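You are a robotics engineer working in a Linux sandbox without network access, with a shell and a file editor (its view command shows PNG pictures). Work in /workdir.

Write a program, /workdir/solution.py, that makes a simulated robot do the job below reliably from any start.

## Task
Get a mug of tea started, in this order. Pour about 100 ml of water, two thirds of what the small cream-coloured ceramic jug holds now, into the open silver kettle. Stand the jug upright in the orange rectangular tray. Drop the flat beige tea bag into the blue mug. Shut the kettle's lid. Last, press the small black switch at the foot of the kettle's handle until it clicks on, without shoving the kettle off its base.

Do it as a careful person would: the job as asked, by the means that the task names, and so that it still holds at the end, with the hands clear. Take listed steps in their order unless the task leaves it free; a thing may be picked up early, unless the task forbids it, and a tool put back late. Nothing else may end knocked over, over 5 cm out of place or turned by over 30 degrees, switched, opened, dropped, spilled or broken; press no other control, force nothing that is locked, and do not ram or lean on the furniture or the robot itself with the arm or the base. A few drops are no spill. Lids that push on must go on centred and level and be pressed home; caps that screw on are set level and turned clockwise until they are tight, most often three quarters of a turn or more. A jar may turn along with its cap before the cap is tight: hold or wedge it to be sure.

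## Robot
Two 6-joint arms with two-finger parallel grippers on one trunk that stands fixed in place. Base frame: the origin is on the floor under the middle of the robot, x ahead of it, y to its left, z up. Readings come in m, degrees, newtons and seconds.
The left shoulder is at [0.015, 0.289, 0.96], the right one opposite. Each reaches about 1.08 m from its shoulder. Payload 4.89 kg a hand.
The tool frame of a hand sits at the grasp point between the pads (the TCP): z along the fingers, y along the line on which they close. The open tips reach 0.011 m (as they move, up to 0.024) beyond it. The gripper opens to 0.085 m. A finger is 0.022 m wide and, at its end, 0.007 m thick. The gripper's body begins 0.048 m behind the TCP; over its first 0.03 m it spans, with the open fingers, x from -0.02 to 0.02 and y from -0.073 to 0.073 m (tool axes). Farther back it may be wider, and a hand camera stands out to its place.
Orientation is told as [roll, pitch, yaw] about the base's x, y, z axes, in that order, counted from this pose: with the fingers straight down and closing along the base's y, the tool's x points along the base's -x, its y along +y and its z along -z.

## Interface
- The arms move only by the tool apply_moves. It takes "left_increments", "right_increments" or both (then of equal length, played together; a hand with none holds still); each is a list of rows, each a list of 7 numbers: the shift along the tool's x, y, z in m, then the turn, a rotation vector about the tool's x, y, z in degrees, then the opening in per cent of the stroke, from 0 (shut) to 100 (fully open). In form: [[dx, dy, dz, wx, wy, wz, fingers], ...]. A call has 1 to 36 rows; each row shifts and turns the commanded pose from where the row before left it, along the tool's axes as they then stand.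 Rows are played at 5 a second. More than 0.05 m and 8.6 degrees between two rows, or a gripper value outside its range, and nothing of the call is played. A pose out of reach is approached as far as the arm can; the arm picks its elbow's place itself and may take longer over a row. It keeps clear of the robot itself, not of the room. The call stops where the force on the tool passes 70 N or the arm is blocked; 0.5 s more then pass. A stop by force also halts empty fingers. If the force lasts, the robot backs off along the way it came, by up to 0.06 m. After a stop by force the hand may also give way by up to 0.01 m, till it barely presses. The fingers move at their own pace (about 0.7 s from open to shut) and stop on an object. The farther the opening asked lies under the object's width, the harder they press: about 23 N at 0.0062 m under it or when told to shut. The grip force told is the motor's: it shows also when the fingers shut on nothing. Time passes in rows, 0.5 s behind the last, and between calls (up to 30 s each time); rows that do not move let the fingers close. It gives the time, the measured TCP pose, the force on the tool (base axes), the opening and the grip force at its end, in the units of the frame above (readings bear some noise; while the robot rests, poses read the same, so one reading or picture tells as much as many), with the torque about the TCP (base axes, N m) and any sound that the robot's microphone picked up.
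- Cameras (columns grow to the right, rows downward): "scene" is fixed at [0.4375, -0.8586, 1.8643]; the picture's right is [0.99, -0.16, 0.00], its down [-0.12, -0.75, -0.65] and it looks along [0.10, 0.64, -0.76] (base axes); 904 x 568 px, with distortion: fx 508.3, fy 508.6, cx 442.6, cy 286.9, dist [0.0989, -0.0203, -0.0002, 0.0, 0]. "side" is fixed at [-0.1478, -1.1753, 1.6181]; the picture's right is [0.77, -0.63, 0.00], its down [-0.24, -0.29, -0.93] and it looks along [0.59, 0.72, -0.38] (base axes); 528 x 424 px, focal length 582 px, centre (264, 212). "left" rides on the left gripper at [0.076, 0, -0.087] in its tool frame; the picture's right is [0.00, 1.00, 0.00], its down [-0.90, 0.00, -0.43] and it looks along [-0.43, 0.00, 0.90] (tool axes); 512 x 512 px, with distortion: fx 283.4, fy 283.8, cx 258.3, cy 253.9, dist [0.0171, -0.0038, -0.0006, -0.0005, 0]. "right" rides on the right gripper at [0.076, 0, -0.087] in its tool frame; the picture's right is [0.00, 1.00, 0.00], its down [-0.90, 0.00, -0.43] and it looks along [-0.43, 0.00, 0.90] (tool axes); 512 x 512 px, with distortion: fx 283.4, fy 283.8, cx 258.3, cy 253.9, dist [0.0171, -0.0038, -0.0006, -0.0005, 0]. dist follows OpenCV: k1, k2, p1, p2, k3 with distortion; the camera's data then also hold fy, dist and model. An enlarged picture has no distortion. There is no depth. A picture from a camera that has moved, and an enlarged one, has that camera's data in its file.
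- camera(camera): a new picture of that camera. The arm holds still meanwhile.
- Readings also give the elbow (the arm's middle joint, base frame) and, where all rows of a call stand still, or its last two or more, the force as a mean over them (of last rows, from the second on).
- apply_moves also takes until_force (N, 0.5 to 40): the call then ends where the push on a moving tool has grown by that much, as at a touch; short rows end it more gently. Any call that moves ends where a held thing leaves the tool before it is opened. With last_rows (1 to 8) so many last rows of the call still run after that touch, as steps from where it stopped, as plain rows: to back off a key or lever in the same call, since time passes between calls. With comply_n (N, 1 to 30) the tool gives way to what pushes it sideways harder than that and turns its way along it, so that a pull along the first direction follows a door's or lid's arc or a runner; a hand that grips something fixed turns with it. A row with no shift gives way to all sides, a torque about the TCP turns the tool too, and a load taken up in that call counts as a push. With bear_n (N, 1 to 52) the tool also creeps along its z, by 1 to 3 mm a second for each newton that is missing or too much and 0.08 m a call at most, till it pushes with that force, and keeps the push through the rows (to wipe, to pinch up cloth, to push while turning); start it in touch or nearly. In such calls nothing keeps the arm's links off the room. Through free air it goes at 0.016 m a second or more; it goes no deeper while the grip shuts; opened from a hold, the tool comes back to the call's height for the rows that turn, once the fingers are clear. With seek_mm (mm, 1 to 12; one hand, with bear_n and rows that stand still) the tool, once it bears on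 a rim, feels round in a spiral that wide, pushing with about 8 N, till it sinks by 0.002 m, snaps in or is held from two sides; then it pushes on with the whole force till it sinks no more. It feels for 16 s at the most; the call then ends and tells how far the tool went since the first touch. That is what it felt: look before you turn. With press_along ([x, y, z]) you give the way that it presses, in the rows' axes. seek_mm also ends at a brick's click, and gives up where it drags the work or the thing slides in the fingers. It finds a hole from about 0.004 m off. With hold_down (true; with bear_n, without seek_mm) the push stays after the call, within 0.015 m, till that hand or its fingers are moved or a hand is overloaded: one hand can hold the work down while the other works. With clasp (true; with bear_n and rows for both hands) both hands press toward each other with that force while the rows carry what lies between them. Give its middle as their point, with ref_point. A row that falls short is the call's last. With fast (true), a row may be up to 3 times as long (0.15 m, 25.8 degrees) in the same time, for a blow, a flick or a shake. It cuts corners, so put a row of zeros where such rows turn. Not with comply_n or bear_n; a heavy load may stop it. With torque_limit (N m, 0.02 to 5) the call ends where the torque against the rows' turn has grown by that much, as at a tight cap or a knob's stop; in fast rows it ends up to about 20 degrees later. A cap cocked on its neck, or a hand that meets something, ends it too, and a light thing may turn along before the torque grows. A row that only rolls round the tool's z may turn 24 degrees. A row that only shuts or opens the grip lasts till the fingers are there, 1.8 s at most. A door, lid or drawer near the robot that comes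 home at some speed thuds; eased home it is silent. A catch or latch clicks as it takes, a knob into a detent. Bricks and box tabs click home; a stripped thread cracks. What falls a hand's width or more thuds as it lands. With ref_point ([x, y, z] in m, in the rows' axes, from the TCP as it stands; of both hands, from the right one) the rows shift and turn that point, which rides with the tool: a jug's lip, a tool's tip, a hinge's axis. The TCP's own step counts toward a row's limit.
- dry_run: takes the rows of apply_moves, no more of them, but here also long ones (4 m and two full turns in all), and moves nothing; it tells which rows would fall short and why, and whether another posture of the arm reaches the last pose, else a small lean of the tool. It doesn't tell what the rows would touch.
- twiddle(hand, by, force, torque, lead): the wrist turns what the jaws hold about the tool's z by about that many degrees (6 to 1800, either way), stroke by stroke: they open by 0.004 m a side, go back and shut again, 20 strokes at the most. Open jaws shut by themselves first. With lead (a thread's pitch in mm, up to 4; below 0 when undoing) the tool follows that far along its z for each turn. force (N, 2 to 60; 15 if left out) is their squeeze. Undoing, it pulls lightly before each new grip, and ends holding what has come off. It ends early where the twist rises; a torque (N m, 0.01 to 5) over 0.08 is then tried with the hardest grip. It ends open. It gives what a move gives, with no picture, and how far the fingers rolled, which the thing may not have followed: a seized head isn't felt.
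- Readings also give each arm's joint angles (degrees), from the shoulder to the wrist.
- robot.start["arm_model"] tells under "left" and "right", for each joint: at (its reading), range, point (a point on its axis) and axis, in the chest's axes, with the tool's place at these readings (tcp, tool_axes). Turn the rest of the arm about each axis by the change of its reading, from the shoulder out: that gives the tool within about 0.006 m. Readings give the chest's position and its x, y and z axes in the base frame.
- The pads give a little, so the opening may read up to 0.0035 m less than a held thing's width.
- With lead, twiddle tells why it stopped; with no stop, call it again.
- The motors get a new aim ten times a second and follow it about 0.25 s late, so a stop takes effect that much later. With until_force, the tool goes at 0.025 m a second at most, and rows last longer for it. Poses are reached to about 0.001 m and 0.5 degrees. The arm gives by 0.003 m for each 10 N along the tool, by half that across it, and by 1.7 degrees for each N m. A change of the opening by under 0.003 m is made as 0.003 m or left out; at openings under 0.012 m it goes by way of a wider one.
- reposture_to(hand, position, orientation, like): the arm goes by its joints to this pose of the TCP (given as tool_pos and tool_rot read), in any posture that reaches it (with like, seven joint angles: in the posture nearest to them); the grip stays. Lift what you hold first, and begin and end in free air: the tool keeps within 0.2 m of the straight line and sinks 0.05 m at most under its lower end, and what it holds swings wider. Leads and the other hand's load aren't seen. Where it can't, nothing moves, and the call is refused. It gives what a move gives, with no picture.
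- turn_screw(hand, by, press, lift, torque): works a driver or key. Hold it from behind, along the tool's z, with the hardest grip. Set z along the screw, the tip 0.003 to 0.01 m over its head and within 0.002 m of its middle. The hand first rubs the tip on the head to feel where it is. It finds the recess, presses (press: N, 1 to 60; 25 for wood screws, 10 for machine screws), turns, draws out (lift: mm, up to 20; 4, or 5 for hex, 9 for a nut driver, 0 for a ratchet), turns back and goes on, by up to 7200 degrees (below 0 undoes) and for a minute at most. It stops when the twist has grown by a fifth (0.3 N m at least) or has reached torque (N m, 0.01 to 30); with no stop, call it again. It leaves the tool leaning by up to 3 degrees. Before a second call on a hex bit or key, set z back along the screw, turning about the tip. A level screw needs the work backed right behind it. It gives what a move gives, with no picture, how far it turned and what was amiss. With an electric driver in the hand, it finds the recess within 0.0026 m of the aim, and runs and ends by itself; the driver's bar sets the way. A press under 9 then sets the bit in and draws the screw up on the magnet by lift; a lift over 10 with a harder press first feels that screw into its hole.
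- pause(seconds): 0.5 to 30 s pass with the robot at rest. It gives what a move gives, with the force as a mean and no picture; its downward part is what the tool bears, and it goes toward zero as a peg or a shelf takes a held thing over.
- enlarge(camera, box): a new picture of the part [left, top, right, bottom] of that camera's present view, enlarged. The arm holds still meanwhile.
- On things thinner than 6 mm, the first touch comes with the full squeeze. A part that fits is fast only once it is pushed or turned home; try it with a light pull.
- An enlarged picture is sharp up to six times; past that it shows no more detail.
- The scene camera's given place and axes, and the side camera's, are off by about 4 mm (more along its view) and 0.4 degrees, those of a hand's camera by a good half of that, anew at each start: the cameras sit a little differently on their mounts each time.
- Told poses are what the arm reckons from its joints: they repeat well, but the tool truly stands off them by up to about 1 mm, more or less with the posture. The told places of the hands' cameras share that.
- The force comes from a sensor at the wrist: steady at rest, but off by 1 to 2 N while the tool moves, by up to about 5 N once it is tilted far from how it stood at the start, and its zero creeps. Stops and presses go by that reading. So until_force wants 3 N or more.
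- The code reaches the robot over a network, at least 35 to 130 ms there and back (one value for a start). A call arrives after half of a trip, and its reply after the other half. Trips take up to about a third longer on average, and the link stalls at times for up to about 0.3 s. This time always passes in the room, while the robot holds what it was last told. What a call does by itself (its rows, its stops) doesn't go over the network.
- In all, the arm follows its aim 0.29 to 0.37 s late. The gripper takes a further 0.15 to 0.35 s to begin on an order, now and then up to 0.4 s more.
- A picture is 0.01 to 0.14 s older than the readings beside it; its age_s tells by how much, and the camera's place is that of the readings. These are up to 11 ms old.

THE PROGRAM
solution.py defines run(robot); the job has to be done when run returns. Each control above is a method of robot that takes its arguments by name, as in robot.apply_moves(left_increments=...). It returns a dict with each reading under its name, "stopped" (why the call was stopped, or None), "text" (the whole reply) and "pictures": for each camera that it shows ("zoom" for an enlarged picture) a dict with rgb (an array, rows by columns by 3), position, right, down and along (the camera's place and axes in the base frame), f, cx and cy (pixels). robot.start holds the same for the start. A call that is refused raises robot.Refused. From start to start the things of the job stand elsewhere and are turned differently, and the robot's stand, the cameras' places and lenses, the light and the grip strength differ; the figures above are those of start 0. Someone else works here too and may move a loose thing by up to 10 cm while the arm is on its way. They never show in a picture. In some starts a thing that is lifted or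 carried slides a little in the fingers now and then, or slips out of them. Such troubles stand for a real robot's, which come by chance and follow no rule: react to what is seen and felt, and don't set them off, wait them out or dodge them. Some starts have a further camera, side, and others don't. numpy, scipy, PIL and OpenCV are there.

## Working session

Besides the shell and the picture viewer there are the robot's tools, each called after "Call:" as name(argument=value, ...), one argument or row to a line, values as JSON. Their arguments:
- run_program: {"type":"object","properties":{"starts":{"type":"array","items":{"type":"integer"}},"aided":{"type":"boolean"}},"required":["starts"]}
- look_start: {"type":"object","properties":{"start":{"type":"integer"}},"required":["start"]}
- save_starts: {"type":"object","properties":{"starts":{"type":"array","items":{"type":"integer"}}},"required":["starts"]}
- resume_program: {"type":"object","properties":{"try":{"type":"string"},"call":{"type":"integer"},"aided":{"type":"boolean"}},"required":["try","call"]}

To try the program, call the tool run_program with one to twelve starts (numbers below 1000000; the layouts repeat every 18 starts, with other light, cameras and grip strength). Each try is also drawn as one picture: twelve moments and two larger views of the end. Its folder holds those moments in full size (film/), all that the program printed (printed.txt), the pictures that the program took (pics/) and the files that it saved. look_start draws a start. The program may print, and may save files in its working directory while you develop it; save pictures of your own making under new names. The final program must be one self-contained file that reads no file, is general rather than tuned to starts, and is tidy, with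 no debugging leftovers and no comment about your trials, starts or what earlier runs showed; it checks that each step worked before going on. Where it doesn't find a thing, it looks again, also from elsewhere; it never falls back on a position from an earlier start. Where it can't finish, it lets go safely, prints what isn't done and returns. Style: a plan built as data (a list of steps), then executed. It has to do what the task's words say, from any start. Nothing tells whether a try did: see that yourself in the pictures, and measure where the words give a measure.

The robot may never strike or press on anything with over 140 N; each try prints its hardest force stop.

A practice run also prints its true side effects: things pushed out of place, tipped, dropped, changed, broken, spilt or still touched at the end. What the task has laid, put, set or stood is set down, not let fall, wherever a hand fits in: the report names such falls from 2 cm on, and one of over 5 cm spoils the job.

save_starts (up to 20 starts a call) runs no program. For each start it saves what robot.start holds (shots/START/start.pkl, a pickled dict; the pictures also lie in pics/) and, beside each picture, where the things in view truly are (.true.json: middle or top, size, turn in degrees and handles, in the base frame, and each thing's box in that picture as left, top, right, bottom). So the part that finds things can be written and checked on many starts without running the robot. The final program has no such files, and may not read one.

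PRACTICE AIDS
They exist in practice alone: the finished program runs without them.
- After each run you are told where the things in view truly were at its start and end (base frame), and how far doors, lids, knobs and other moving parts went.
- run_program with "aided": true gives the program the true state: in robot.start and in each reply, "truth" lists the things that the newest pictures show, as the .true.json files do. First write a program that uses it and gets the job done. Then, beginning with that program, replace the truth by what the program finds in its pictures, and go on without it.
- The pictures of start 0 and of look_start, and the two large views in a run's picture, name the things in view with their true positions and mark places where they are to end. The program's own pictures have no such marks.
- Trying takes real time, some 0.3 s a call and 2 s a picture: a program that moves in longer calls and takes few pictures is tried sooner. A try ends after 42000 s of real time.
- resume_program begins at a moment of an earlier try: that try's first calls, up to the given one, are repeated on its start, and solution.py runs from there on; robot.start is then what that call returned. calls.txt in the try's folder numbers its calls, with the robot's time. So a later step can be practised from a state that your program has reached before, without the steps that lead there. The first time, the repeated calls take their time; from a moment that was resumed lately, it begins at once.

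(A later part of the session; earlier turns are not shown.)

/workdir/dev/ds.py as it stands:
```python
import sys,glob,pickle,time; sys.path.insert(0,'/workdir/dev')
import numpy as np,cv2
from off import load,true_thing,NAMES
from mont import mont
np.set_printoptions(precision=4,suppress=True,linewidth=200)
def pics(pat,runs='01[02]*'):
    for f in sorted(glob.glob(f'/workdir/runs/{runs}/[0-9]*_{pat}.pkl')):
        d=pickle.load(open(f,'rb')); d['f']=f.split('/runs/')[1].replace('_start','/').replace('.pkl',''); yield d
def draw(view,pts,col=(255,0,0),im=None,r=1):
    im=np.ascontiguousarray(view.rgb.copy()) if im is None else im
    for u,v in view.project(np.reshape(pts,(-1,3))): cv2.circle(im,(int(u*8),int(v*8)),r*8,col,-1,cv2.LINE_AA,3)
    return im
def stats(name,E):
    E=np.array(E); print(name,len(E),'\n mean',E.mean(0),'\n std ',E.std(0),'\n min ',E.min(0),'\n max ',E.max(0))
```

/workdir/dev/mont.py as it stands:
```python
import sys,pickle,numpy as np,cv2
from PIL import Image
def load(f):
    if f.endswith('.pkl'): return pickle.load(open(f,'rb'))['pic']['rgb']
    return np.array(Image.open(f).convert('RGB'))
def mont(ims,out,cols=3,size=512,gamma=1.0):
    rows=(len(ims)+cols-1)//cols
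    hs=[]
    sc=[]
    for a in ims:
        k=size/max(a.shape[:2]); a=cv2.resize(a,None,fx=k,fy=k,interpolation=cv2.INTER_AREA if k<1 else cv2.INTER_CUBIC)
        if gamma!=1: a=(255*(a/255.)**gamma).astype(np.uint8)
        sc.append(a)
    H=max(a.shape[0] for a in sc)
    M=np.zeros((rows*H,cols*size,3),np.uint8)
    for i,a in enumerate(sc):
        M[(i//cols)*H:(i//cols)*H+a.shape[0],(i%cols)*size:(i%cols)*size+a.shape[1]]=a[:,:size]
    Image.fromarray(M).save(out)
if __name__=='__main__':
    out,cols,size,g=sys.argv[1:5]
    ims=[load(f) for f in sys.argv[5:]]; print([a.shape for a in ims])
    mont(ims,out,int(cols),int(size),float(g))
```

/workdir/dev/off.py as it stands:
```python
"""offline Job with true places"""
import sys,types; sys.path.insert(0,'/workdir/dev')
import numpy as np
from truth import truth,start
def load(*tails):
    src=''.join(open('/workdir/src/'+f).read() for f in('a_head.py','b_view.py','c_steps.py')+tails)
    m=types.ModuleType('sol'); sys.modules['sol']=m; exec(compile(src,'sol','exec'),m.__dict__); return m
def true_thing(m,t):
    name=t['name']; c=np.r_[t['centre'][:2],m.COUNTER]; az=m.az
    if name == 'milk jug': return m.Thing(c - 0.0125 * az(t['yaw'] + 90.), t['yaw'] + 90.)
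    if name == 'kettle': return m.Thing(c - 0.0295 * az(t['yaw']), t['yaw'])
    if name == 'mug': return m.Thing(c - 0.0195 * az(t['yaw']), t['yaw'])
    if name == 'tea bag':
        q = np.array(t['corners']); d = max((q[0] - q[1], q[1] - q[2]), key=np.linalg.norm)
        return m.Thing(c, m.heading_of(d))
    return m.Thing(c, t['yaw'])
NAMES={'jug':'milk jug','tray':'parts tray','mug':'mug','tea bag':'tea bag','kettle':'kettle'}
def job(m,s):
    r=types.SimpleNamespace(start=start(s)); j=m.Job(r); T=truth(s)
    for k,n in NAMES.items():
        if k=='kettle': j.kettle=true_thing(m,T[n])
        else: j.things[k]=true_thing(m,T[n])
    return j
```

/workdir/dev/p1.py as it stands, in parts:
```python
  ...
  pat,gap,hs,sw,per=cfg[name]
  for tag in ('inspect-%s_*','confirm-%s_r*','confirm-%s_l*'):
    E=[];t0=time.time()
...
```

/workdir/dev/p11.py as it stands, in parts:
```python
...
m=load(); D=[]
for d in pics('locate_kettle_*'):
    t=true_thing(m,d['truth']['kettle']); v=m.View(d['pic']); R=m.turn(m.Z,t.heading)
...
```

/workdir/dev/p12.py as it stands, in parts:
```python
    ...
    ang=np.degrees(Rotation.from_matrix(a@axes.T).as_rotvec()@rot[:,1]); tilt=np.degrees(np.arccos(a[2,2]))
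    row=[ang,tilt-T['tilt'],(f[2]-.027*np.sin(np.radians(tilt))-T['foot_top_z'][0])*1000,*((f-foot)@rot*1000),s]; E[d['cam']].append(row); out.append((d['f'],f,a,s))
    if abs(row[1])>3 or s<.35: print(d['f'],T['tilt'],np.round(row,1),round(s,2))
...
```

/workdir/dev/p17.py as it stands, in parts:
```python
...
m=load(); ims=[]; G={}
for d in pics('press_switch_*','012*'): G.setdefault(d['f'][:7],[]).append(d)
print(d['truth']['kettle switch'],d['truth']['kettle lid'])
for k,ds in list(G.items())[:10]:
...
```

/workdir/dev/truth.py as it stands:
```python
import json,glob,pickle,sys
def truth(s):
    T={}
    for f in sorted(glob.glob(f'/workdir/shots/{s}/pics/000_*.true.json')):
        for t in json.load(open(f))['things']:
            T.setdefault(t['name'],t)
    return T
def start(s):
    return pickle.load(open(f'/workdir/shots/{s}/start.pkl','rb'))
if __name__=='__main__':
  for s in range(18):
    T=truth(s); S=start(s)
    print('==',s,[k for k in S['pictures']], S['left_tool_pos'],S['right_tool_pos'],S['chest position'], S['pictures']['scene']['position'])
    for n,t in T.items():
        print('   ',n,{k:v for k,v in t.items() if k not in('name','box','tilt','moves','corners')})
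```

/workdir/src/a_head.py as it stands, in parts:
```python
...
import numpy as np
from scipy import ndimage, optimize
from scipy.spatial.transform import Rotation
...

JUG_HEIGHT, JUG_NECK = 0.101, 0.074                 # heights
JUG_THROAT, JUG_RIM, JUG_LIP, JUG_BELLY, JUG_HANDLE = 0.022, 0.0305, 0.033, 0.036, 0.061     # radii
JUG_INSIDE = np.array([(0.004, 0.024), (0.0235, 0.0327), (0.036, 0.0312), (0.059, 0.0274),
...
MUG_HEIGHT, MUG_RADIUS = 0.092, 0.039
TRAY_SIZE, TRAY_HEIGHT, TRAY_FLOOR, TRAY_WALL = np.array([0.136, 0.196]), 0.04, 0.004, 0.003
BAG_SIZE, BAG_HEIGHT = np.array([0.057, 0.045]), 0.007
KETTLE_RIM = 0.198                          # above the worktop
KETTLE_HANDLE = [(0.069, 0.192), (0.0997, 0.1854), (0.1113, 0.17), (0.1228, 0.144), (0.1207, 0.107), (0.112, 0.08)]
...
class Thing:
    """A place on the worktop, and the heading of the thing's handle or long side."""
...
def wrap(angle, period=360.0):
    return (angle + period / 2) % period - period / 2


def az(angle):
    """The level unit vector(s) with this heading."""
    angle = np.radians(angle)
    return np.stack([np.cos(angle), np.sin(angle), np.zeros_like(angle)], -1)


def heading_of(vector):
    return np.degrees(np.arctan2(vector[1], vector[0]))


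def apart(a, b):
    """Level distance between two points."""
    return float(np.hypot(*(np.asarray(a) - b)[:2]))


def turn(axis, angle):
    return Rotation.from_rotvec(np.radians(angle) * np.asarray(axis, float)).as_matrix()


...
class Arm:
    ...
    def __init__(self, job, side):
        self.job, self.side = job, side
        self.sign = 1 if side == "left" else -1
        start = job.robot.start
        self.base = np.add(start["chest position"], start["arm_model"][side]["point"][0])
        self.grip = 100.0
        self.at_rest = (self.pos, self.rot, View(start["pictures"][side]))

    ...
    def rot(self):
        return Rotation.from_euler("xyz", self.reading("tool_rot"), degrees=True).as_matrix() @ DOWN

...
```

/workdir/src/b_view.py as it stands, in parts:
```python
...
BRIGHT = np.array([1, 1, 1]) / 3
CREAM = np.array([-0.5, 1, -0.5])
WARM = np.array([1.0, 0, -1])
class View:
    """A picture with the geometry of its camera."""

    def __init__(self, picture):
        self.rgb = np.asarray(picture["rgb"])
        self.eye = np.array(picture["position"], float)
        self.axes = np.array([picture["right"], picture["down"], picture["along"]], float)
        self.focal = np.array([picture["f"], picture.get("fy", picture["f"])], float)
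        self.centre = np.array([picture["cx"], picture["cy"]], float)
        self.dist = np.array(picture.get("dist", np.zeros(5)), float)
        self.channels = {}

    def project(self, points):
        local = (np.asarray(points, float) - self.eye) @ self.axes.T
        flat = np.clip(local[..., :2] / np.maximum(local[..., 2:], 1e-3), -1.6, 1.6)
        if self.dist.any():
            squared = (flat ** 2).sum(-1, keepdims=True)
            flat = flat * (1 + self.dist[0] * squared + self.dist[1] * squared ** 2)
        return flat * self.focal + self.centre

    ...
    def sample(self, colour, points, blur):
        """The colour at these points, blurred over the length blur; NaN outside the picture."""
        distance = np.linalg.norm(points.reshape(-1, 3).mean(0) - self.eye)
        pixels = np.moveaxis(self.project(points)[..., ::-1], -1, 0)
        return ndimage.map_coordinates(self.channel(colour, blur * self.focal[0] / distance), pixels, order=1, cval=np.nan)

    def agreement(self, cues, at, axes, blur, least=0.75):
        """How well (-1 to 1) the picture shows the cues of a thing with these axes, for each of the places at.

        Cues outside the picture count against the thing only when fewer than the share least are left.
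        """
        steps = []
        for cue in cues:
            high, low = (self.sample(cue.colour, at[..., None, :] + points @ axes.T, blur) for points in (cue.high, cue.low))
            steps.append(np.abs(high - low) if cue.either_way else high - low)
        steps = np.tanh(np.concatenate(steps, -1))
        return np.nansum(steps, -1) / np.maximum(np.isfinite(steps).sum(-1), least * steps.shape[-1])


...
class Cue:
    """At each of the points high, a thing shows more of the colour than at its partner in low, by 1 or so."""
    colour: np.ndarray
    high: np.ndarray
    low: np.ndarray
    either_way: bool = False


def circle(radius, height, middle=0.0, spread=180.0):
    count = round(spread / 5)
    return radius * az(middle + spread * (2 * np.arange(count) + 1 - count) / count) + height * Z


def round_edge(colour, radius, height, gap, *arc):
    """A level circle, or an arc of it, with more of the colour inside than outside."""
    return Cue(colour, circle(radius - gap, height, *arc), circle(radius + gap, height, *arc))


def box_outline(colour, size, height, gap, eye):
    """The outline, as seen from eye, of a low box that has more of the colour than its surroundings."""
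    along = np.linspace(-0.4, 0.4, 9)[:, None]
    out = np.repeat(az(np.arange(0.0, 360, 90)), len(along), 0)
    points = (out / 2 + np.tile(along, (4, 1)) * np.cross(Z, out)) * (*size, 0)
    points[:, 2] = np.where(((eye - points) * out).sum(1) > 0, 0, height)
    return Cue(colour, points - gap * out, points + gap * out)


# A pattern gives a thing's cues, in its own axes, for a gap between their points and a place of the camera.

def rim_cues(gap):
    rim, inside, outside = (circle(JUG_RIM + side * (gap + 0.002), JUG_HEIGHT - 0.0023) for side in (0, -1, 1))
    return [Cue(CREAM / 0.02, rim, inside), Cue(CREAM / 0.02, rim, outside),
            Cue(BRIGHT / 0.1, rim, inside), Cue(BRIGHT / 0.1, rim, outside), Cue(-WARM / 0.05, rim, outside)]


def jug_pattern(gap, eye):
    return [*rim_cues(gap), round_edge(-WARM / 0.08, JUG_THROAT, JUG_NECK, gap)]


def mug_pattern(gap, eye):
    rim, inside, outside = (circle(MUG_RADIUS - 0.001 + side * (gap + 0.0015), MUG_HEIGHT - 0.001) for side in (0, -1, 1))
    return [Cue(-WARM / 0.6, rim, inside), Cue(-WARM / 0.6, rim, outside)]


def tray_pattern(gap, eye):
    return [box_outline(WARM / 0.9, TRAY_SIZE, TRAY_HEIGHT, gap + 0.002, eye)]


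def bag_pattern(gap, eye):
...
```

View /workdir/view/a.png

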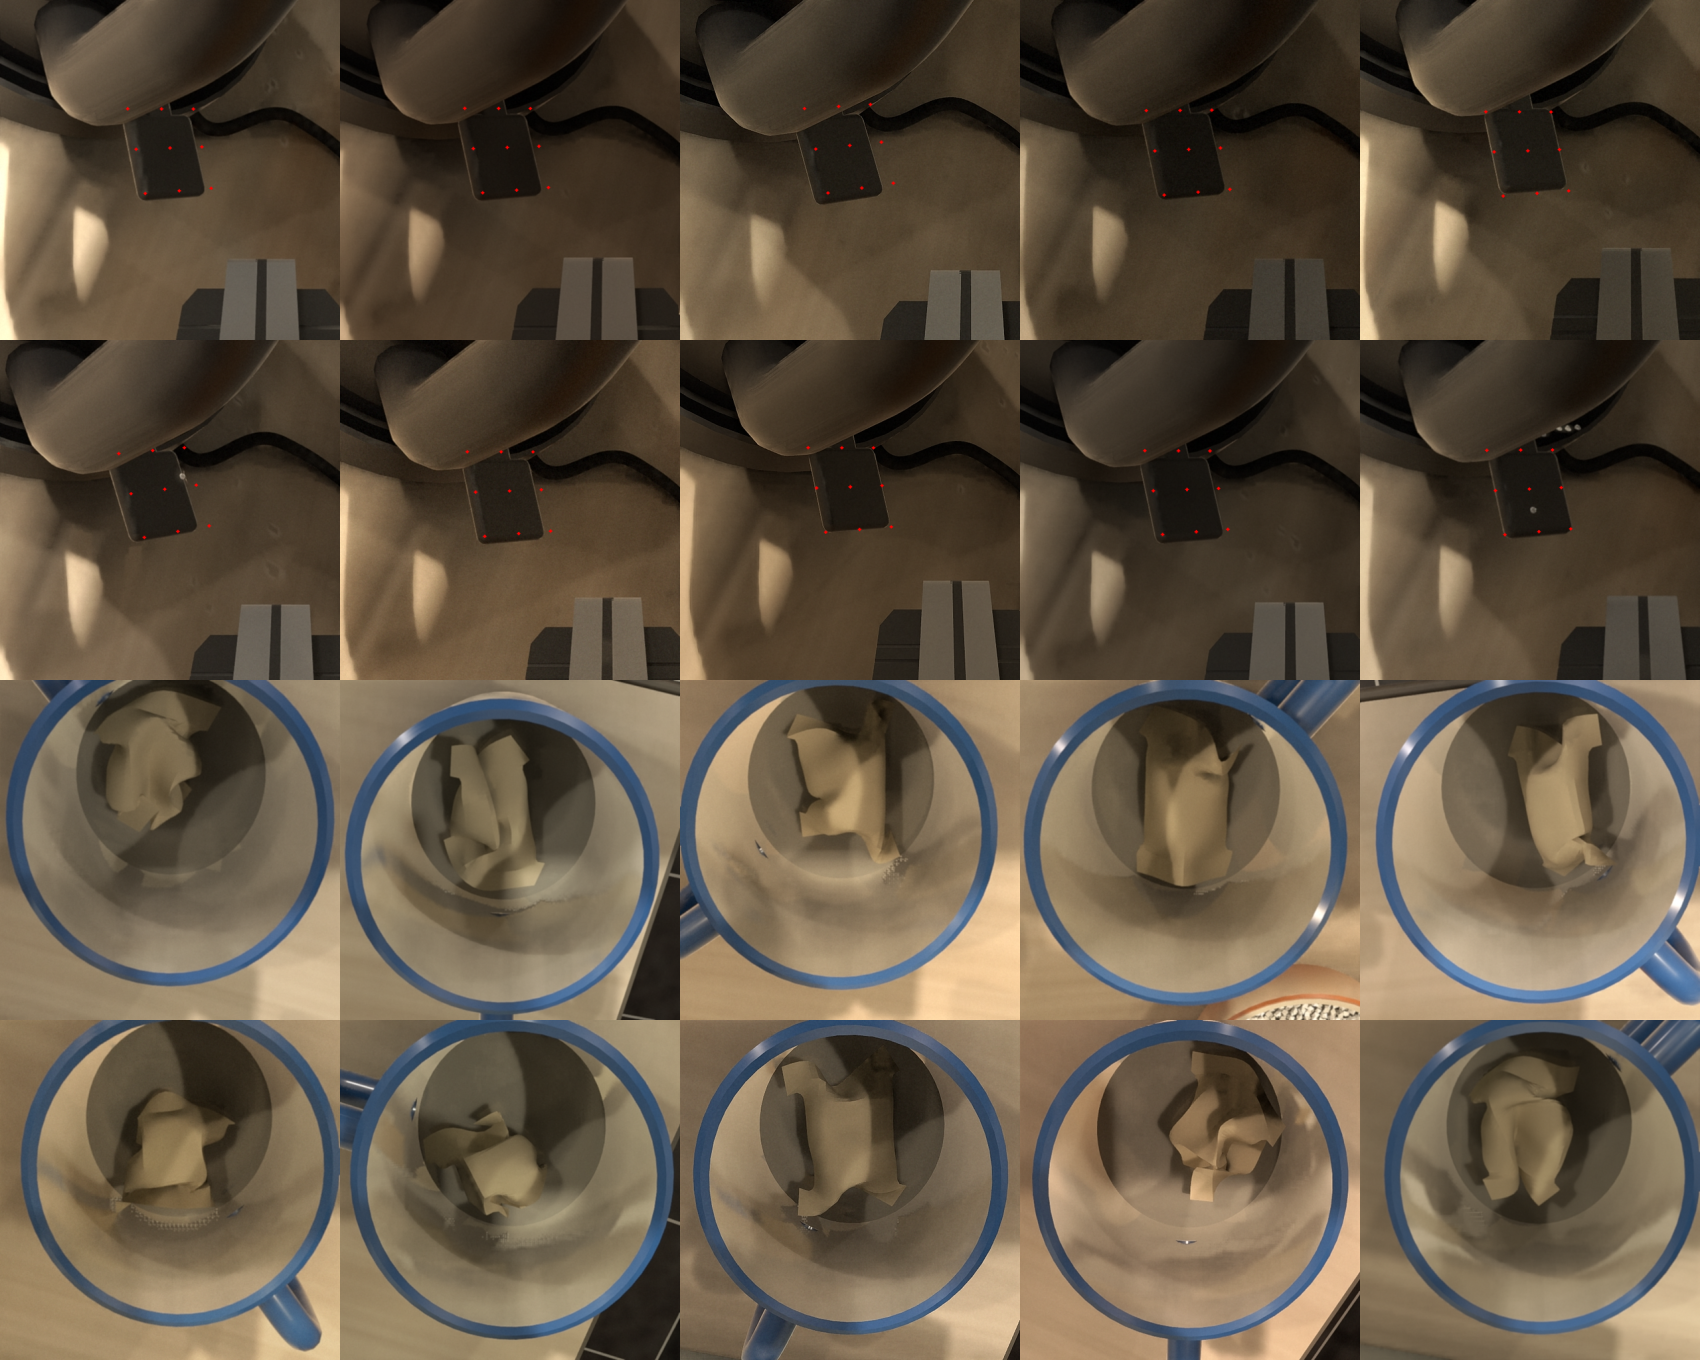

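```bash
cd /workdir/dev; ls ../runs/012_start221/pics | head -8; cat > p18.py <<'EOF'
from ds import *
from truth import start
from scipy.spatial.transform import Rotation
m=load(); ims=[]
for s in range(18):
    st=start(s); 
    if s%3==0: print(s,st['left_tool_pos'],st['left_tool_rot'],st['right_tool_pos'],st['right_tool_rot'],st['left_opening'])
    if s not in(0,5): continue
    for c in('left','right'):
        v=m.View(st['pictures'][c]); pos=np.array(st[c+'_tool_pos']); rot=Rotation.from_euler('xyz',st[c+'_tool_rot'],degrees=True).as_matrix()@m.DOWN
        v.rgb=cv2.resize((255*(v.rgb/255)**.6).astype(np.uint8),None,fx=4,fy=4,interpolation=cv2.INTER_CUBIC); v.focal*=4; v.centre=v.centre*4+1.5
        P=np.array([(x,y*k,z) for x in(-.011,.011) for y in(.0425,.0495) for z in(.011,0,-.011) for k in(-1,1)])
        im=draw(v,pos+P@rot.T,r=3); ims+=[im[1120:1720,200:800],im[1120:1720,1270:1870]]
mont(ims,'/workdir/view/a.png',4,450)
EOF
python3 p18.py
```

```text
000_left.json
000_left.png
000_right.json
000_right.png
000_scene.json
000_scene.png
000_side.json
000_side.png
0 [0.3432, 0.1815, 1.331] [0.0, 0.0, 0.0] [0.3644, -0.1318, 1.3307] [0.1, 0.0, 0.2] 0.0851
3 [0.3334, 0.1992, 1.3524] [0.0, 0.0, 0.0] [0.3576, -0.1508, 1.3308] [0.1, 0.1, -0.2] 0.0852
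6 [0.3243, 0.2127, 1.3307] [0.0, 0.1, 0.0] [0.3722, -0.1116, 1.3312] [0.1, 0.0, 0.0] 0.0851
9 [0.3727, 0.1089, 1.3309] [0.1, 0.0, 0.0] [0.3391, -0.1889, 1.3676] [0.1, 0.0, 0.0] 0.0853
12 [0.3407, 0.186, 1.3311] [0.0, 0.0, 0.0] [0.3613, -0.14, 1.3308] [0.0, 0.0, 0.1] 0.0851
15 [0.3253, 0.2118, 1.3524] [0.0, 0.0, 0.0] [0.3763, -0.0967, 1.3573] [0.0, 0.0, -0.1] 0.0852
```

View /workdir/view/a.png

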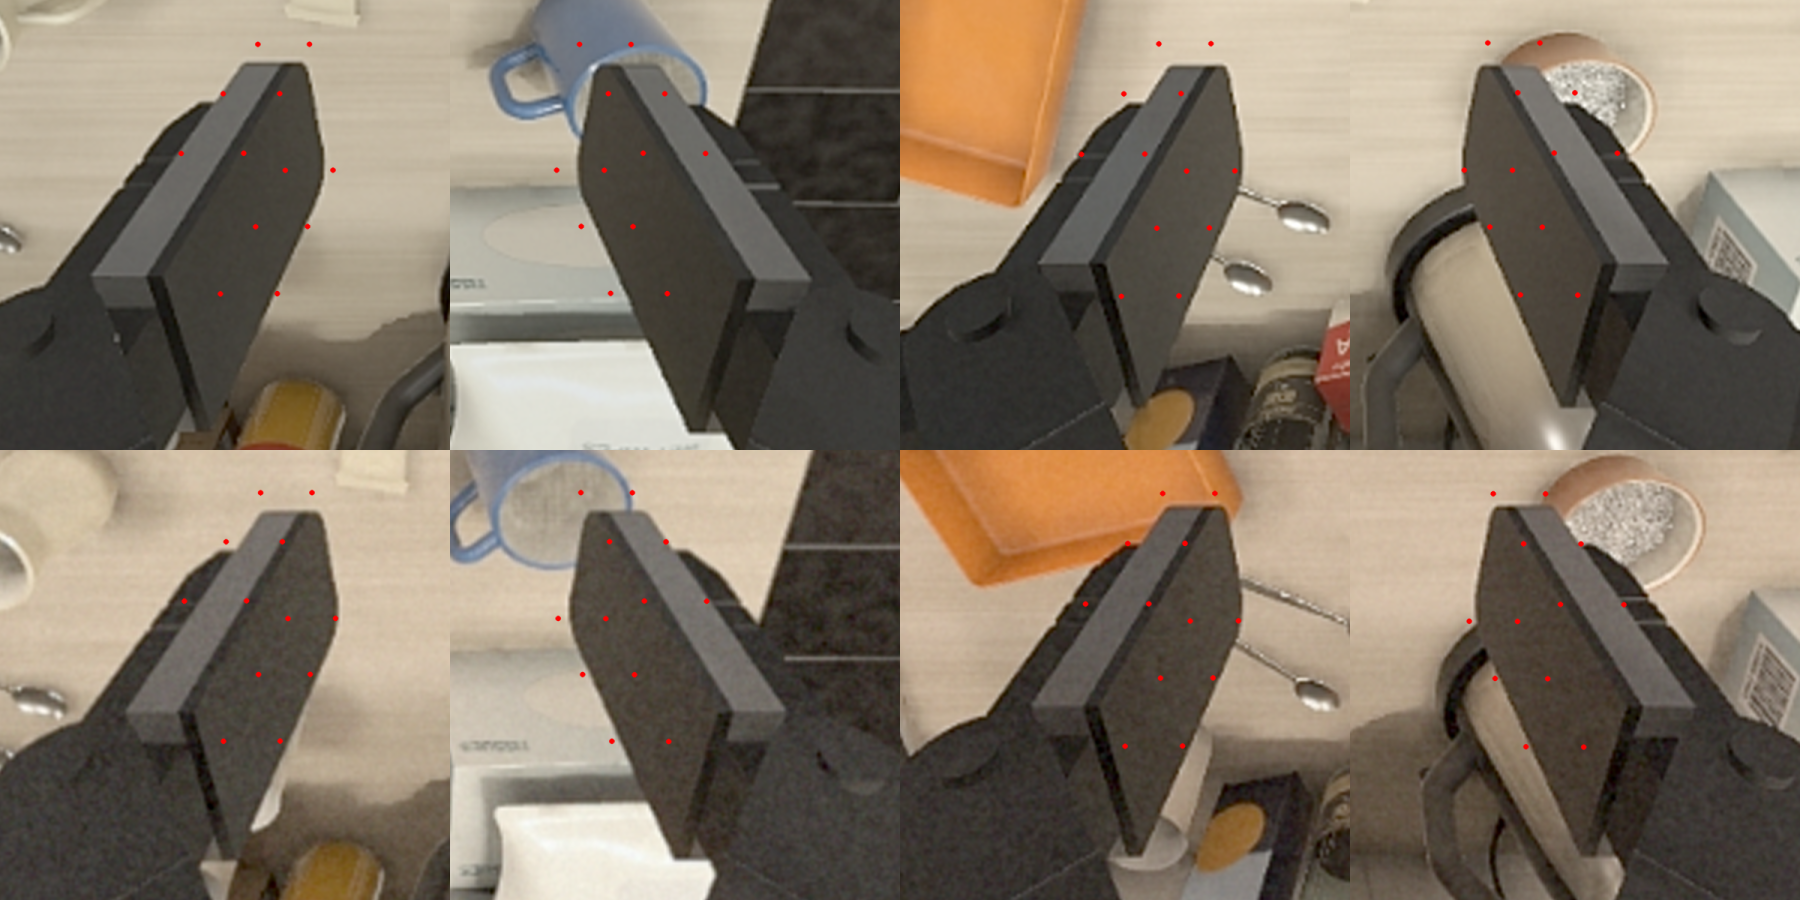

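```bash
cd /workdir/src; python3 - <<'EOF'
s=open('b_view.py').read()
head=s[:s.index('def circle(')]
head=head.replace('''    def __init__(self, picture):
        self.rgb = np.asarray(picture["rgb"])
        self.eye = np.array(picture["position"], float)''','''    def __init__(self, picture, correction=0.0):
        self.rgb = np.asarray(picture["rgb"])
        self.eye = np.array(picture["position"], float) + correction''')
s=head+'''def circle(radius, height, middle=0.0, spread=180.0):
    count = round(spread / 5)
    return radius * az(middle + spread * (2 * np.arange(count) + 1 - count) / count) + height * Z


def round_edge(colour, radius, height, gap, *arc):
    """A level circle, or an arc of it, with more of the colour inside than outside."""
    return Cue(colour, circle(radius - gap, height, *arc), circle(radius + gap, height, *arc))


def line_edge(colour, corners, eye, left, right):
    """Along the line through corners: more of the colour this far to its left than that far to its right."""
    corners = np.array(corners)
    line = np.linspace(corners[:-1], corners[1:], 8, axis=1)[:, 1:-1]
    aside = np.cross(np.diff(corners, axis=0)[:, None], line - eye).reshape(-1, 3)
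    line, aside = line.reshape(-1, 3), aside / np.linalg.norm(aside, axis=1, keepdims=True)
    return Cue(colour, line + left * aside, line - right * aside)


def box_outline(colour, size, height, gap, eye):
    """The outline, as seen from eye, of a low box that has more of the colour than its surroundings."""
    along = np.linspace(-0.4, 0.4, 9)[:, None]
    out = np.repeat(az(np.arange(0.0, 360, 90)), len(along), 0)
    points = (out / 2 + np.tile(along, (4, 1)) * np.cross(Z, out)) * (*size, 0)
    points[:, 2] = np.where(((eye - points) * out).sum(1) > 0, 0, height)
    return Cue(colour, points - gap * out, points + gap * out)


# A pattern gives a thing's cues, in its own axes, for a gap between their points and a place of the camera.

def fingers_pattern(gap, eye):
    """The dark tips of the open fingers."""
    return [line_edge(-BRIGHT / 0.7, corners, eye, gap, gap) for corners in (FINGERTIP, FINGERTIP[::-1] * (1, -1, 1))]


def jug_pattern(gap, eye):
    """The bright cream lip, and the grey water in the throat."""
    rim, inside, outside = (circle(JUG_RIM + side * (gap + 0.002), JUG_HEIGHT - 0.0023) for side in (0, -1, 1))
    return [Cue(CREAM / 0.02, rim, inside), Cue(CREAM / 0.02, rim, outside),
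            Cue(BRIGHT / 0.1, rim, inside), Cue(BRIGHT / 0.1, rim, outside), Cue(-WARM / 0.05, rim, outside),
            round_edge(-WARM / 0.08, JUG_THROAT, JUG_NECK, gap)]


def held_jug_pattern(gap, eye):
    """About the middle of its top: the inner edge of the lip, its outline, and the near edge of the throat."""
    return [round_edge(-CREAM / 0.02, 0.029, -0.0015, gap),
            replace(round_edge(BRIGHT / 0.15, JUG_LIP, -0.0025, gap, 0, 120), either_way=True),
            round_edge(-WARM / 0.15, JUG_THROAT, -0.0285, gap, 180, 90)]


def mug_pattern(gap, eye):
    """The blue rim."""
    rim, inside, outside = (circle(MUG_RADIUS - 0.001 + side * (gap + 0.0015), MUG_HEIGHT - 0.001) for side in (0, -1, 1))
    return [Cue(-WARM / 0.6, rim, inside), Cue(-WARM / 0.6, rim, outside)]


def tray_pattern(gap, eye):
    return [box_outline(WARM / 0.9, TRAY_SIZE, TRAY_HEIGHT, gap + 0.002, eye)]


def bag_pattern(gap, eye):
    """Its outline, and its middle against what lies round it, which holds for a crumpled bag too."""
    return [box_outline(CREAM / 0.02, BAG_SIZE, BAG_HEIGHT / 2, gap + 0.001, eye),
            Cue(CREAM / 0.02, circle(0.012, BAG_HEIGHT), circle(0.042, 0))]


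def kettle_body_pattern(gap, eye):
    """The near edges of the black base, of the silver wall and of the dark mouth."""
    front = heading_of(eye)
    return [round_edge(-BRIGHT / 0.5, 0.091, -0.001, gap, front, 75),
            round_edge(BRIGHT / 0.5, 0.081, 0.029, gap, front, 75),
            round_edge(-BRIGHT / 0.5, 0.052, KETTLE_RIM + 0.0045, 2.5 * gap, front, 45)]


def kettle_pattern(gap, eye):
    return kettle_body_pattern(gap, eye) + [line_edge(-BRIGHT / 0.3, corners, eye, gap - 0.012, gap + 0.012)
                                            for corners in (KETTLE_HANDLE, KETTLE_HANDLE[::-1])]


def paddle_pattern(gap, eye):
    """About the point to be pressed: the black paddle against the brown shade under it."""
    return [line_edge(colour, PADDLE, eye, gap, gap) for colour in (-BRIGHT / 0.3, -WARM / 0.15)]


def best_fit(views, pattern, near, within, gap, angles=(0.0,), swing=0.0,
             frame=lambda angle: turn(Z, angle), level=True, least_gap=0.0015):
    """Where a pattern fits the views best: on a grid of places and angles, and then on ever finer ones."""
    best, step = Thing(near), gap
    for _ in range(4):
        steps = np.arange(-round(within / step), round(within / step) + 1) * step
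        shifts = np.stack(np.meshgrid(steps, steps, 0.0 if level else steps), -1).reshape(-1, 3)
        spots = best.at + shifts[np.linalg.norm(shifts, axis=1) < within + step]
        scores = np.array([sum(view.agreement(pattern(gap, (view.eye - best.at) @ axes), spots, axes, gap / 2)
                               for view in views) for axes in map(frame, angles)])
        i, k = np.unravel_index(scores.argmax(), scores.shape)
        best = Thing(spots[k], angles[i], scores[i, k] / len(views))
        within, step, gap = 1.5 * step, step / 2, max(gap / 2, least_gap)
        angles, swing = best.heading + np.unique(swing * np.linspace(-1, 1, 7)), swing / 2
    return best


def camera_correction(view, pos, rot):
    """How far a hand's camera sits from where it is said to, in tool axes: it shows by the open fingers."""
    seen = best_fit([view], fingers_pattern, pos, 0.011, 0.0012, frame=lambda _: rot, level=False, least_gap=0.0005)
    return rot.T @ (pos - seen.at) * (seen.score > 0.45)


def handle_heading(views, at):
    """Where the jug's handle points: it is a cream stripe with sharp edges."""
    arc = np.radians(np.linspace(20, 70, 12))[:, None]
    line = (0.034 + 0.023 * np.sin(arc)) * X + (0.059 + 0.024 * np.cos(arc)) * Z
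    cues = [cue for side in (Y, -Y) for cue in (
        Cue(CREAM / 0.02, line + 0.002 * side, line + 0.0075 * side),
        Cue(BRIGHT / 0.06, line + 0.0033 * side, line + 0.005 * side, either_way=True))]
    return max(np.arange(0.0, 360, 2), key=lambda heading: sum(
        view.agreement(cues, at, turn(Z, heading), 0.0004) for view in views))


def fit_held_jug(view, foot, axes, pivot):
    """The foot and axes of a held jug, which may have slid and swung about the line pivot, and the fit's score."""
    top = best_fit([view], held_jug_pattern, foot + JUG_HEIGHT * axes[:, 2], 0.017, 0.0018, np.arange(-21.0, 22, 3), 6,
                   frame=lambda angle: turn(pivot, angle) @ axes, level=False, least_gap=0.0007)
    axes = turn(pivot, top.heading) @ axes
    return top.at - JUG_HEIGHT * axes[:, 2], axes, top.score
'''
open('b_view.py','w').write(s)
s=open('a_head.py').read()
import re
s=re.sub(r'KETTLE_HANDLE = .*\n','''KETTLE_HANDLE = np.array([(0.07, 0, 0.192), (0.0995, 0, 0.1855), (0.111, 0, 0.171),
                          (0.1225, 0, 0.145), (0.1215, 0, 0.11), (0.112, 0, 0.08)])     # its middle line
PADDLE = np.array([(-0.016, -0.013, 0), (0.009, -0.013, 0), (0.009, 0.013, 0), (-0.016, 0.013, 0)])
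''',s)
s=s.replace("\nJUG_HEIGHT,",'''FINGERTIP = np.array([(0.01, 0.0498, 0.002), (0.009, 0.0498, 0.0095), (0.009, 0.0425, 0.0095),
                      (-0.009, 0.0425, 0.0095), (-0.011, 0.0425, -0.004)])     # its outline, as that camera sees it

JUG_HEIGHT,''',1)
open('a_head.py','w').write(s)
EOF
cd ../dev; cat > p19.py <<'EOF'
from ds import *
import json
from PIL import Image
from truth import start
from scipy import optimize
from scipy.spatial.transform import Rotation
m=load()
C=np.array([[0,1,0],[-0.903,0,-0.4295],[-0.4295,0,0.903]]).T
def run_start(folder,c):
    p=json.load(open(f'{folder}/pics/000_{c}.json')); p['rgb']=np.array(Image.open(f'{folder}/pics/000_{c}.png').convert('RGB')); return p
if __name__=='__main__':
  D=[]
  print(json.load(open('/workdir/runs/012_start221/pics/000_left.json')))
  st=start(0); pos=np.array(st['left_tool_pos']); v=m.View(st['pictures']['left']); rot=m.DOWN; print('cam',(v.eye-pos)@rot,(v.axes@rot))
  for s in range(18):
    st=start(s)
    for c in('left','right'):
        D.append([m.View(st['pictures'][c]),np.array(st[c+'_tool_pos']),Rotation.from_euler('xyz',st[c+'_tool_rot'],degrees=True).as_matrix()@m.DOWN,np.zeros(3)])
  def nm(f,p,s): return optimize.minimize(f,p,method='Powell',options=dict(direc=np.eye(len(p))*s,xtol=.02,ftol=1e-3),bounds=[(x-2.5,x+2.5) for x in p])
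  v,pos,rot,_=D[0]; 
  if v.agreement(m.fingers_pattern(.002,m.CAMERA),pos,rot,.001)<0: print('flip'); m.FINGERTIP=m.FINGERTIP[::-1]
  for it in range(4):
    S=[]
    for x in D:
        b=m.best_fit([x[0]],m.fingers_pattern,x[1],.011,.0012,frame=lambda _:x[2],level=False,least_gap=.0005); x[3]=(b.at-x[1])@x[2]; S.append(b.score)
    O=np.array([x[3] for x in D]); mean=O.mean(0); m.FINGERTIP=m.FINGERTIP+mean*(1,0,1)
    print('off',mean*1000,O.std(0)*1000,(O@C).std(0)*1000,'score',np.min(S).round(2),np.mean(S).round(2))
    F0=m.FINGERTIP.copy()
    def mk(p): return F0+(p.reshape(-1,2)/1000)@C[:,:2].T
    def f(p):
        m.FINGERTIP=mk(p); cu=m.fingers_pattern(.0005,m.CAMERA); return -np.mean([v.agreement(cu,pos+rot@(o-mean*(1,0,1)),rot,.00025) for v,pos,rot,o in D])+1e-3*(p**2).sum()
    r=nm(f,np.zeros(F0.size//3*2),.3); m.FINGERTIP=mk(r.x); print(-r.fun,(m.FINGERTIP*1000).round(1).tolist())
EOF
python3 p19.py
```

```text
{'position': [0.2564, 0.1995, 1.4529], 'right': [-0.0002, 1.0, -0.0006], 'down': [0.9023, 0.0004, 0.4312], 'along': [0.4312, -0.0004, -0.9023], 'f': 283.4, 'cx': 258.3, 'cy': 253.9, 'fy': 283.8, 'dist': [0.0171, -0.0038, -0.0006, -0.0005, 0], 'model': 'radial', 'age_s': 0.031}
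cam [ 0.0759  0.0006 -0.087 ] [[ 0.0008  1.     -0.0009]
 [-0.9031  0.0003 -0.4295]
 [-0.4295  0.0012  0.9031]]
off [0.274  0.1533 1.1043] [1.7232 1.5777 2.3796] [1.5777 1.6989 2.3968] score 0.56 0.66
0.6625716977169981 [[10.2, 49.8, 3.1], [9.3, 50.1, 10.6], [9.1, 42.3, 10.5], [-8.9, 42.4, 10.5], [-10.7, 42.6, -2.9]]
off [ 0.0202  0.1494 -0.0541] [1.7602 1.5969 2.4093] [1.5969 1.7154 2.4412] score 0.56 0.66
0.6633811487765797 [[10.1, 49.8, 3.0], [9.4, 50.1, 10.6], [9.1, 42.3, 10.5], [-9.0, 42.4, 10.4], [-10.7, 42.6, -2.9]]
off [ 0.0202  0.1494 -0.05  ] [1.7516 1.5969 2.3957] [1.5969 1.7061 2.4282] score 0.56 0.66
0.663659112348868 [[10.1, 49.8, 2.9], [9.4, 50.1, 10.5], [9.2, 42.3, 10.4], [-9.0, 42.4, 10.3], [-10.7, 42.6, -3.0]]
off [ 0.0243  0.1494 -0.0541] [1.7525 1.5969 2.3974] [1.5969 1.706  2.4304] score 0.56 0.66
0.6638776779786459 [[10.1, 49.8, 2.8], [9.4, 50.1, 10.5], [9.2, 42.2, 10.4], [-9.0, 42.4, 10.3], [-10.6, 42.6, -3.0]]
```

```bash
cd /workdir/src; python3 - <<'EOF'
import re
s=open('a_head.py').read()
s=re.sub(r'FINGERTIP = np.array\(\[.*?\]\)','''FINGERTIP = np.array([(0.0101, 0.0498, 0.003), (0.0094, 0.0501, 0.0105), (0.0092, 0.0423, 0.0105),
                      (-0.009, 0.0424, 0.0104), (-0.0107, 0.0426, -0.003)])''',s,flags=re.S)
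open('a_head.py','w').write(s)
EOF
cd ../dev; cat > p20.py <<'EOF'
from p19 import *
import os
def tool(s,c): return np.array(s[c+'_tool_pos']),Rotation.from_euler('xyz',s[c+'_tool_rot'],degrees=True).as_matrix()@m.DOWN
COR={}
def corr(d):
    k=(d['f'][:7],d['cam'])
    if k not in COR:
        v=m.View(run_start('/workdir/runs/'+k[0].replace('/','_start'),k[1])); rot=v.axes.T@C.T
        COR[k]=m.camera_correction(v,v.eye-rot@m.CAMERA,rot)
    return tool(d['state'],d['cam'])[1]@COR[k]
if __name__=='__main__':
  E=[]
  for s in range(18):
    st=start(s)
    for c in('left','right'): pos,rot=tool(st,c); E.append((m.View(st['pictures'][c]).eye-pos)@rot*1000)
  stats('told mount',E)
  cfg={'jug':(m.jug_pattern,.002,(0.,),0,0),'mug':(m.mug_pattern,.003,(0.,),0,0),'tray':(m.tray_pattern,.006,np.arange(0,180,6.),4,180),'tea bag':(m.bag_pattern,.004,np.arange(0,180,15.),10,180)}
  def show(tag,E): E=np.array(E); print(tag.ljust(22),len(E),'mean',E.mean(0).round(2),'std',E.std(0).round(2),'min score',E[:,-1].min().round(2))
  for name in cfg:
   pat,gap,hs,sw,per=cfg[name]
   for tag in ('inspect-%s_*','confirm-%s_r*','confirm-%s_l*'):
    for use in(0,1):
      E=[]
      for d in pics(tag%name.split()[-1]):
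        if '218/03' in d['f'] or '218/04' in d['f']: continue
        T=d['truth'][NAMES[name]]; t=true_thing(m,T); v=m.View(d['pic'],use*corr(d)); near=t.at+(.004,.003,0)
        if name=='jug': near[2]=T['foot_top_z'][0]
        b=m.best_fit([v],pat,near,.015,gap,hs,sw); e=(b.at-t.at)*1000; h=m.heading_of(t.at-v.eye)
        E.append([e@m.az(h),e@m.az(h+90),m.wrap(b.heading-t.heading,per) if per else 0,b.score])
      if E: show(tag%name,E)
  G={}
  for d in pics('locate_kettle_*'): G.setdefault((d['f'][:7],d['cam']),[]).append(d)
  for cam in('left','right'):
   for use in(0,1):
    E=[]
    for (k,c),ds in G.items():
      if c!=cam: continue
      t=true_thing(m,ds[0]['truth']['kettle']); b=m.best_fit([m.View(d['pic'],use*corr(d)) for d in ds[-2:]],m.kettle_pattern,t.at,.015,.004,np.arange(-90,-60,4.),4)
      E.append([*(b.at-t.at)[:2]*1000,m.wrap(b.heading-t.heading),b.score])
    show('kettle '+cam,E)
  for use in(0,1):
    E=[]; seen=set()
    for d in pics('press_switch_*'):
      if d['f'][:7] in seen or d['truth']['kettle switch']['now']>5: continue
      seen.add(d['f'][:7]); t=true_thing(m,d['truth']['kettle']); p=t.at+.117*m.az(t.heading+24)+.041*m.Z
      b=m.best_fit([m.View(d['pic'],use*corr(d))],m.paddle_pattern,p,.012,.002,(t.heading+24,),least_gap=.001)
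      E.append([*((b.at-p)@m.turn(m.Z,t.heading+24))[:2]*1000,b.score])
    show('paddle',E)
EOF
python3 p20.py
```

```text
told mount 36 
 mean [ 75.6835   0.0796 -86.4864] 
 std  [0.4255 0.4259 0.5672] 
 min  [ 74.9498  -0.7364 -87.4   ] 
 max  [ 76.4997   0.7    -85.5   ]
inspect-jug_*          72 mean [-0.4   0.82  0.    0.68] std [2.01 1.84 0.   0.09] min score 0.45
inspect-jug_*          72 mean [-0.07  0.76  0.    0.7 ] std [1.05 1.13 0.   0.08] min score 0.44
confirm-jug_r*         35 mean [-0.99  0.14  0.    0.49] std [1.46 1.67 0.   0.13] min score 0.27
confirm-jug_r*         35 mean [-0.9   0.05  0.    0.51] std [1.29 0.81 0.   0.13] min score 0.29
confirm-jug_l*         18 mean [-1.71  0.    0.    0.56] std [2.12 1.24 0.   0.12] min score 0.3
confirm-jug_l*         18 mean [-0.75 -0.6   0.    0.58] std [0.75 0.8  0.   0.07] min score 0.45
inspect-mug_*          37 mean [0.94 0.15 0.   0.79] std [2.61 1.79 0.   0.06] min score 0.59
inspect-mug_*          37 mean [0.61 0.47 0.   0.82] std [1.11 0.8  0.   0.01] min score 0.79
inspect-tray_*         34 mean [-0.46  0.02  0.07  0.87] std [1.86 1.61 0.31 0.05] min score 0.75
inspect-tray_*         34 mean [0.11 0.2  0.02 0.88] std [0.83 0.69 0.34 0.05] min score 0.78
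inspect-tea bag_*      16 mean [0.95 0.2  0.23 0.84] std [2.4  1.43 0.71 0.09] min score 0.66
inspect-tea bag_*      16 mean [0.61 0.37 0.02 0.84] std [1.14 0.88 0.65 0.09] min score 0.64
confirm-tea bag_l*     16 mean [ 1.56 -0.01  0.07  0.79] std [2.15 1.34 0.86 0.03] min score 0.74
confirm-tea bag_l*     16 mean [0.92 0.46 0.23 0.79] std [0.62 0.77 0.77 0.02] min score 0.74
kettle left            18 mean [ 1.44 -0.56  0.02  0.61] std [2.95 1.84 0.73 0.03] min score 0.51
kettle left            18 mean [0.69 0.08 0.48 0.65] std [0.82 1.13 0.39 0.02] min score 0.61
kettle right           15 mean [-1.87 -0.1   0.76  0.78] std [2.52 1.67 0.82 0.06] min score 0.66
kettle right           15 mean [-0.7   0.47  0.56  0.81] std [1.36 0.64 0.29 0.02] min score 0.77
paddle                 15 mean [-0.06 -1.64  0.63] std [1.33 1.63 0.07] min score 0.41
paddle                 15 mean [ 0.76 -1.62  0.62] std [0.67 0.73 0.07] min score 0.38
```

```bash
cd /workdir/src; sed -i 's/^PADDLE = .*/PADDLE = np.array([(-0.016, -0.016, 0), (0.0095, -0.016, 0), (0.0095, 0.013, 0), (-0.016, 0.013, 0)])/' a_head.py; cd ../dev; cat > p21.py <<'EOF'
from p20 import *
M={}
for d in pics('inspect-*'):
    pos,rot=tool(d['state'],d['cam']); M.setdefault((d['f'][:7],d['cam']),[]).append((np.array(d['pic']['position'])-pos)@rot*1000)
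print('within run',np.mean([np.std(v,0) for v in M.values()],0),'between',np.std([np.mean(v,0) for v in M.values()],0))
cfg={'jug':(m.jug_pattern,.003,(0.,),0,.1),'mug':(m.mug_pattern,.004,(0.,),0,.09),'tray':(m.tray_pattern,.008,np.arange(0,180,7.5),4,.04),'tea bag':(m.bag_pattern,.005,np.arange(0,180,18.),9,0)}
for name,(pat,gap,hs,sw,h) in cfg.items():
    P=[];N=[];t0=time.time();n=0
    for d in pics('search_*','012*'):
        if d['f'][8:11]>'002': continue
        v=m.View(d['pic'],corr(d)); v.rgb=v.rgb[:300]; pos,_=tool(d['state'],d['cam']); n+=1
        t=true_thing(m,d['truth'][NAMES[name]]); b=m.best_fit([v],pat,np.r_[pos[0]+.05,pos[1],.92],.3,gap,hs,sw)
        uv=v.project(t.at+h*m.Z); inview=m.apart(t.at,pos+.05*m.X)<.3 and 30<uv[0]<480 and 20<uv[1]<280
        if m.apart(b.at,t.at)<.02: P.append((round(b.score,2),round(m.apart(b.at,t.at)*1000)))
        else:
            N.append((round(float(b.score),2),d['f'][4:11],(b.at[:2]).round(2).tolist()))
            if inview: print('MISS',name,d['f'],uv.round(),N[-1])
    print(name,'%.1fs'%((time.time()-t0)/n),'pos',[(float('%.2f'%a),b) for a,b in sorted(P)],'\n  neg',sorted(N)[::-1][:6])
EOF
python3 p21.py
```

```text
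within run [0.2061 0.1848 0.1903] between [0.4442 0.4099 0.5096]
jug 1.8s pos [(0.37, 1), (0.38, 3), (0.39, 4), (0.39, 4), (0.41, 1), (0.41, 1), (0.41, 3), (0.42, 1), (0.42, 4), (0.45, 1), (0.45, 2), (0.45, 3), (0.46, 2), (0.46, 3), (0.49, 2), (0.5, 1), (0.53, 1), (0.53, 1), (0.53, 2)] 
  neg [(0.23, '233/002', [0.66, 0.22]), (0.23, '226/002', [0.62, 0.22]), (0.23, '219/002', [0.62, 0.21]), (0.23, '218/002', [0.62, 0.22]), (0.22, '231/002', [0.59, 0.62]), (0.22, '229/002', [0.63, 0.18])]
mug 0.3s pos [(0.19, 1), (0.22, 2), (0.32, 3), (0.37, 1), (0.37, 2), (0.4, 1), (0.4, 1), (0.43, 2), (0.45, 1), (0.45, 1), (0.47, 1), (0.49, 1), (0.51, 2)] 
  neg [(0.1, '229/001', [0.56, -0.28]), (0.09, '233/000', [0.52, -0.51]), (0.09, '231/001', [0.53, -0.29]), (0.09, '218/001', [0.57, -0.31]), (0.08, '231/000', [0.47, -0.44]), (0.08, '227/000', [0.52, -0.34])]
tray 0.8s pos [(0.8, 1), (0.8, 2), (0.8, 2), (0.81, 2), (0.82, 1), (0.83, 3), (0.86, 2), (0.87, 1), (0.88, 1), (0.9, 1), (0.9, 1), (0.91, 1)] 
  neg [(0.38, '227/001', [0.57, -0.35]), (0.19, '229/001', [0.51, -0.35]), (0.19, '222/001', [0.67, -0.37]), (0.19, '220/001', [0.67, -0.37]), (0.18, '231/001', [0.48, -0.32]), (0.18, '221/001', [0.58, -0.36])]
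MISS tea bag 012/227/001_search_rz [279. 163.] (0.65, '227/001', [0.5, -0.33])
tea bag 1.8s pos [(0.62, 2), (0.63, 2), (0.67, 2), (0.67, 3), (0.68, 2), (0.72, 1), (0.73, 1), (0.74, 4), (0.79, 1), (0.8, 1), (0.85, 1), (0.87, 2), (0.92, 1), (0.97, 0)] 
  neg [(0.89, '221/002', [0.47, 0.53]), (0.73, '233/000', [0.59, -0.5]), (0.73, '222/000', [0.61, -0.45]), (0.72, '216/000', [0.53, -0.53]), (0.7, '224/000', [0.64, -0.45]), (0.69, '221/000', [0.59, -0.46])]
```

```bash
cd /workdir/src; python3 - <<'EOF'
s=open('b_view.py').read()
s=s.replace('''        steps = []
        for cue in cues:
            high, low = (self.sample(cue.colour, at[..., None, :] + points @ axes.T, blur) for points in (cue.high, cue.low))
            steps.append(np.abs(high - low) if cue.either_way else high - low)
        steps = np.tanh(np.concatenate(steps, -1))
        return np.nansum(steps, -1) / np.maximum(np.isfinite(steps).sum(-1), least * steps.shape[-1])
''','''        def colours(cue, points):
            return self.sample(cue.colour, at[..., None, :] + points @ axes.T, blur)

        marks = np.concatenate([cue.mark(colours(cue, cue.high) - colours(cue, cue.low)) for cue in cues], -1)
        return np.nansum(marks, -1) / np.maximum(np.isfinite(marks).sum(-1), least * marks.shape[-1])
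''')
s=s.replace('''    either_way: bool = False
''','''    mark: Callable = np.tanh


def either_way(difference):
    return np.tanh(np.abs(difference))


def no_difference(difference):
    return -2 * np.tanh(difference ** 2)
''')
s=s.replace("either_way=True","mark=either_way")
s=s.replace('''    return [box_outline(CREAM / 0.02, BAG_SIZE, BAG_HEIGHT / 2, gap + 0.001, eye),
            Cue(CREAM / 0.02, circle(0.012, BAG_HEIGHT), circle(0.042, 0))]''','''    middle, around = circle(0.012, BAG_HEIGHT), circle(0.042, 0)
    return [box_outline(CREAM / 0.02, BAG_SIZE, BAG_HEIGHT / 2, gap + 0.001, eye),
            Cue(CREAM / 0.02, middle, around), Cue(WARM / 0.2, middle, around, no_difference)]''')
s=s.replace("Cue(-WARM / 0.6, rim, inside), Cue(-WARM / 0.6, rim, outside)","Cue(-WARM / 0.35, rim, inside), Cue(-WARM / 0.35, rim, outside)")
open('b_view.py','w').write(s)
s=open('a_head.py').read().replace("replace\n","replace\nfrom typing import Callable\n",1).replace("from scipy import ndimage, optimize","from scipy import ndimage")
open('a_head.py','w').write(s)
EOF
cd ../dev; sed -i "s/^for name,(pat,gap,hs,sw,h) in cfg.items():/for name,(pat,gap,hs,sw,h) in list(cfg.items())[1::2]:/" p21.py; python3 p21.py; cat > p22.py <<'EOF'
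from p20 import *
for tag,runs in(('inspect-bag_*','01[02]*'),('confirm-bag_*','01[02]*'),('see_*','014*')):
    S=[]
    for d in pics(tag,runs):
        t=true_thing(m,d['truth']['tea bag']); b=m.best_fit([m.View(d['pic'])],m.bag_pattern,t.at+(.005,.003,0),.025,.004,np.arange(0,180,15.),8); S.append('%.2f'%b.score)
    print(tag,' '.join(S))
EOF
python3 p22.py
```

```text
within run [0.2061 0.1848 0.1903] between [0.4442 0.4099 0.5096]
mug 0.4s pos [(0.27, 1), (0.35, 2), (0.5, 3), (0.57, 1), (0.57, 2), (0.58, 1), (0.61, 1), (0.63, 2), (0.65, 1), (0.66, 1), (0.66, 1), (0.68, 2), (0.71, 1)] 
  neg [(0.13, '222/001', [0.63, 0.24]), (0.11, '231/000', [0.47, -0.44]), (0.1, '233/000', [0.51, -0.5]), (0.1, '231/001', [0.63, 0.2]), (0.1, '227/001', [0.68, 0.11]), (0.1, '226/001', [0.63, 0.15])]
tea bag 3.0s pos [(0.38, 2), (0.4, 2), (0.4, 3), (0.41, 2), (0.44, 2), (0.44, 2), (0.45, 3), (0.46, 1), (0.47, 1), (0.52, 1), (0.53, 1), (0.54, 1), (0.55, 1), (0.55, 1), (0.57, 2)] 
  neg [(0.41, '221/002', [0.47, 0.53]), (0.37, '233/000', [0.58, -0.52]), (0.35, '221/000', [0.61, -0.49]), (0.34, '233/002', [0.52, 0.54]), (0.34, '224/000', [0.51, -0.66]), (0.32, '227/000', [0.57, -0.42])]
inspect-bag_* 0.54 0.52 0.58 0.45 0.41 0.55 0.09 0.00 0.00 0.54 0.54 0.56 0.49 0.42 0.49 0.54 0.55 0.56 0.57
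confirm-bag_* 0.50 0.52 0.53 0.53 0.48 0.52 0.50 0.51 0.52 0.50 0.48 0.49 0.51 0.55 0.52 0.52
see_* 0.29 0.29 0.39 0.26 0.24 0.35 0.30 0.28 0.35
```

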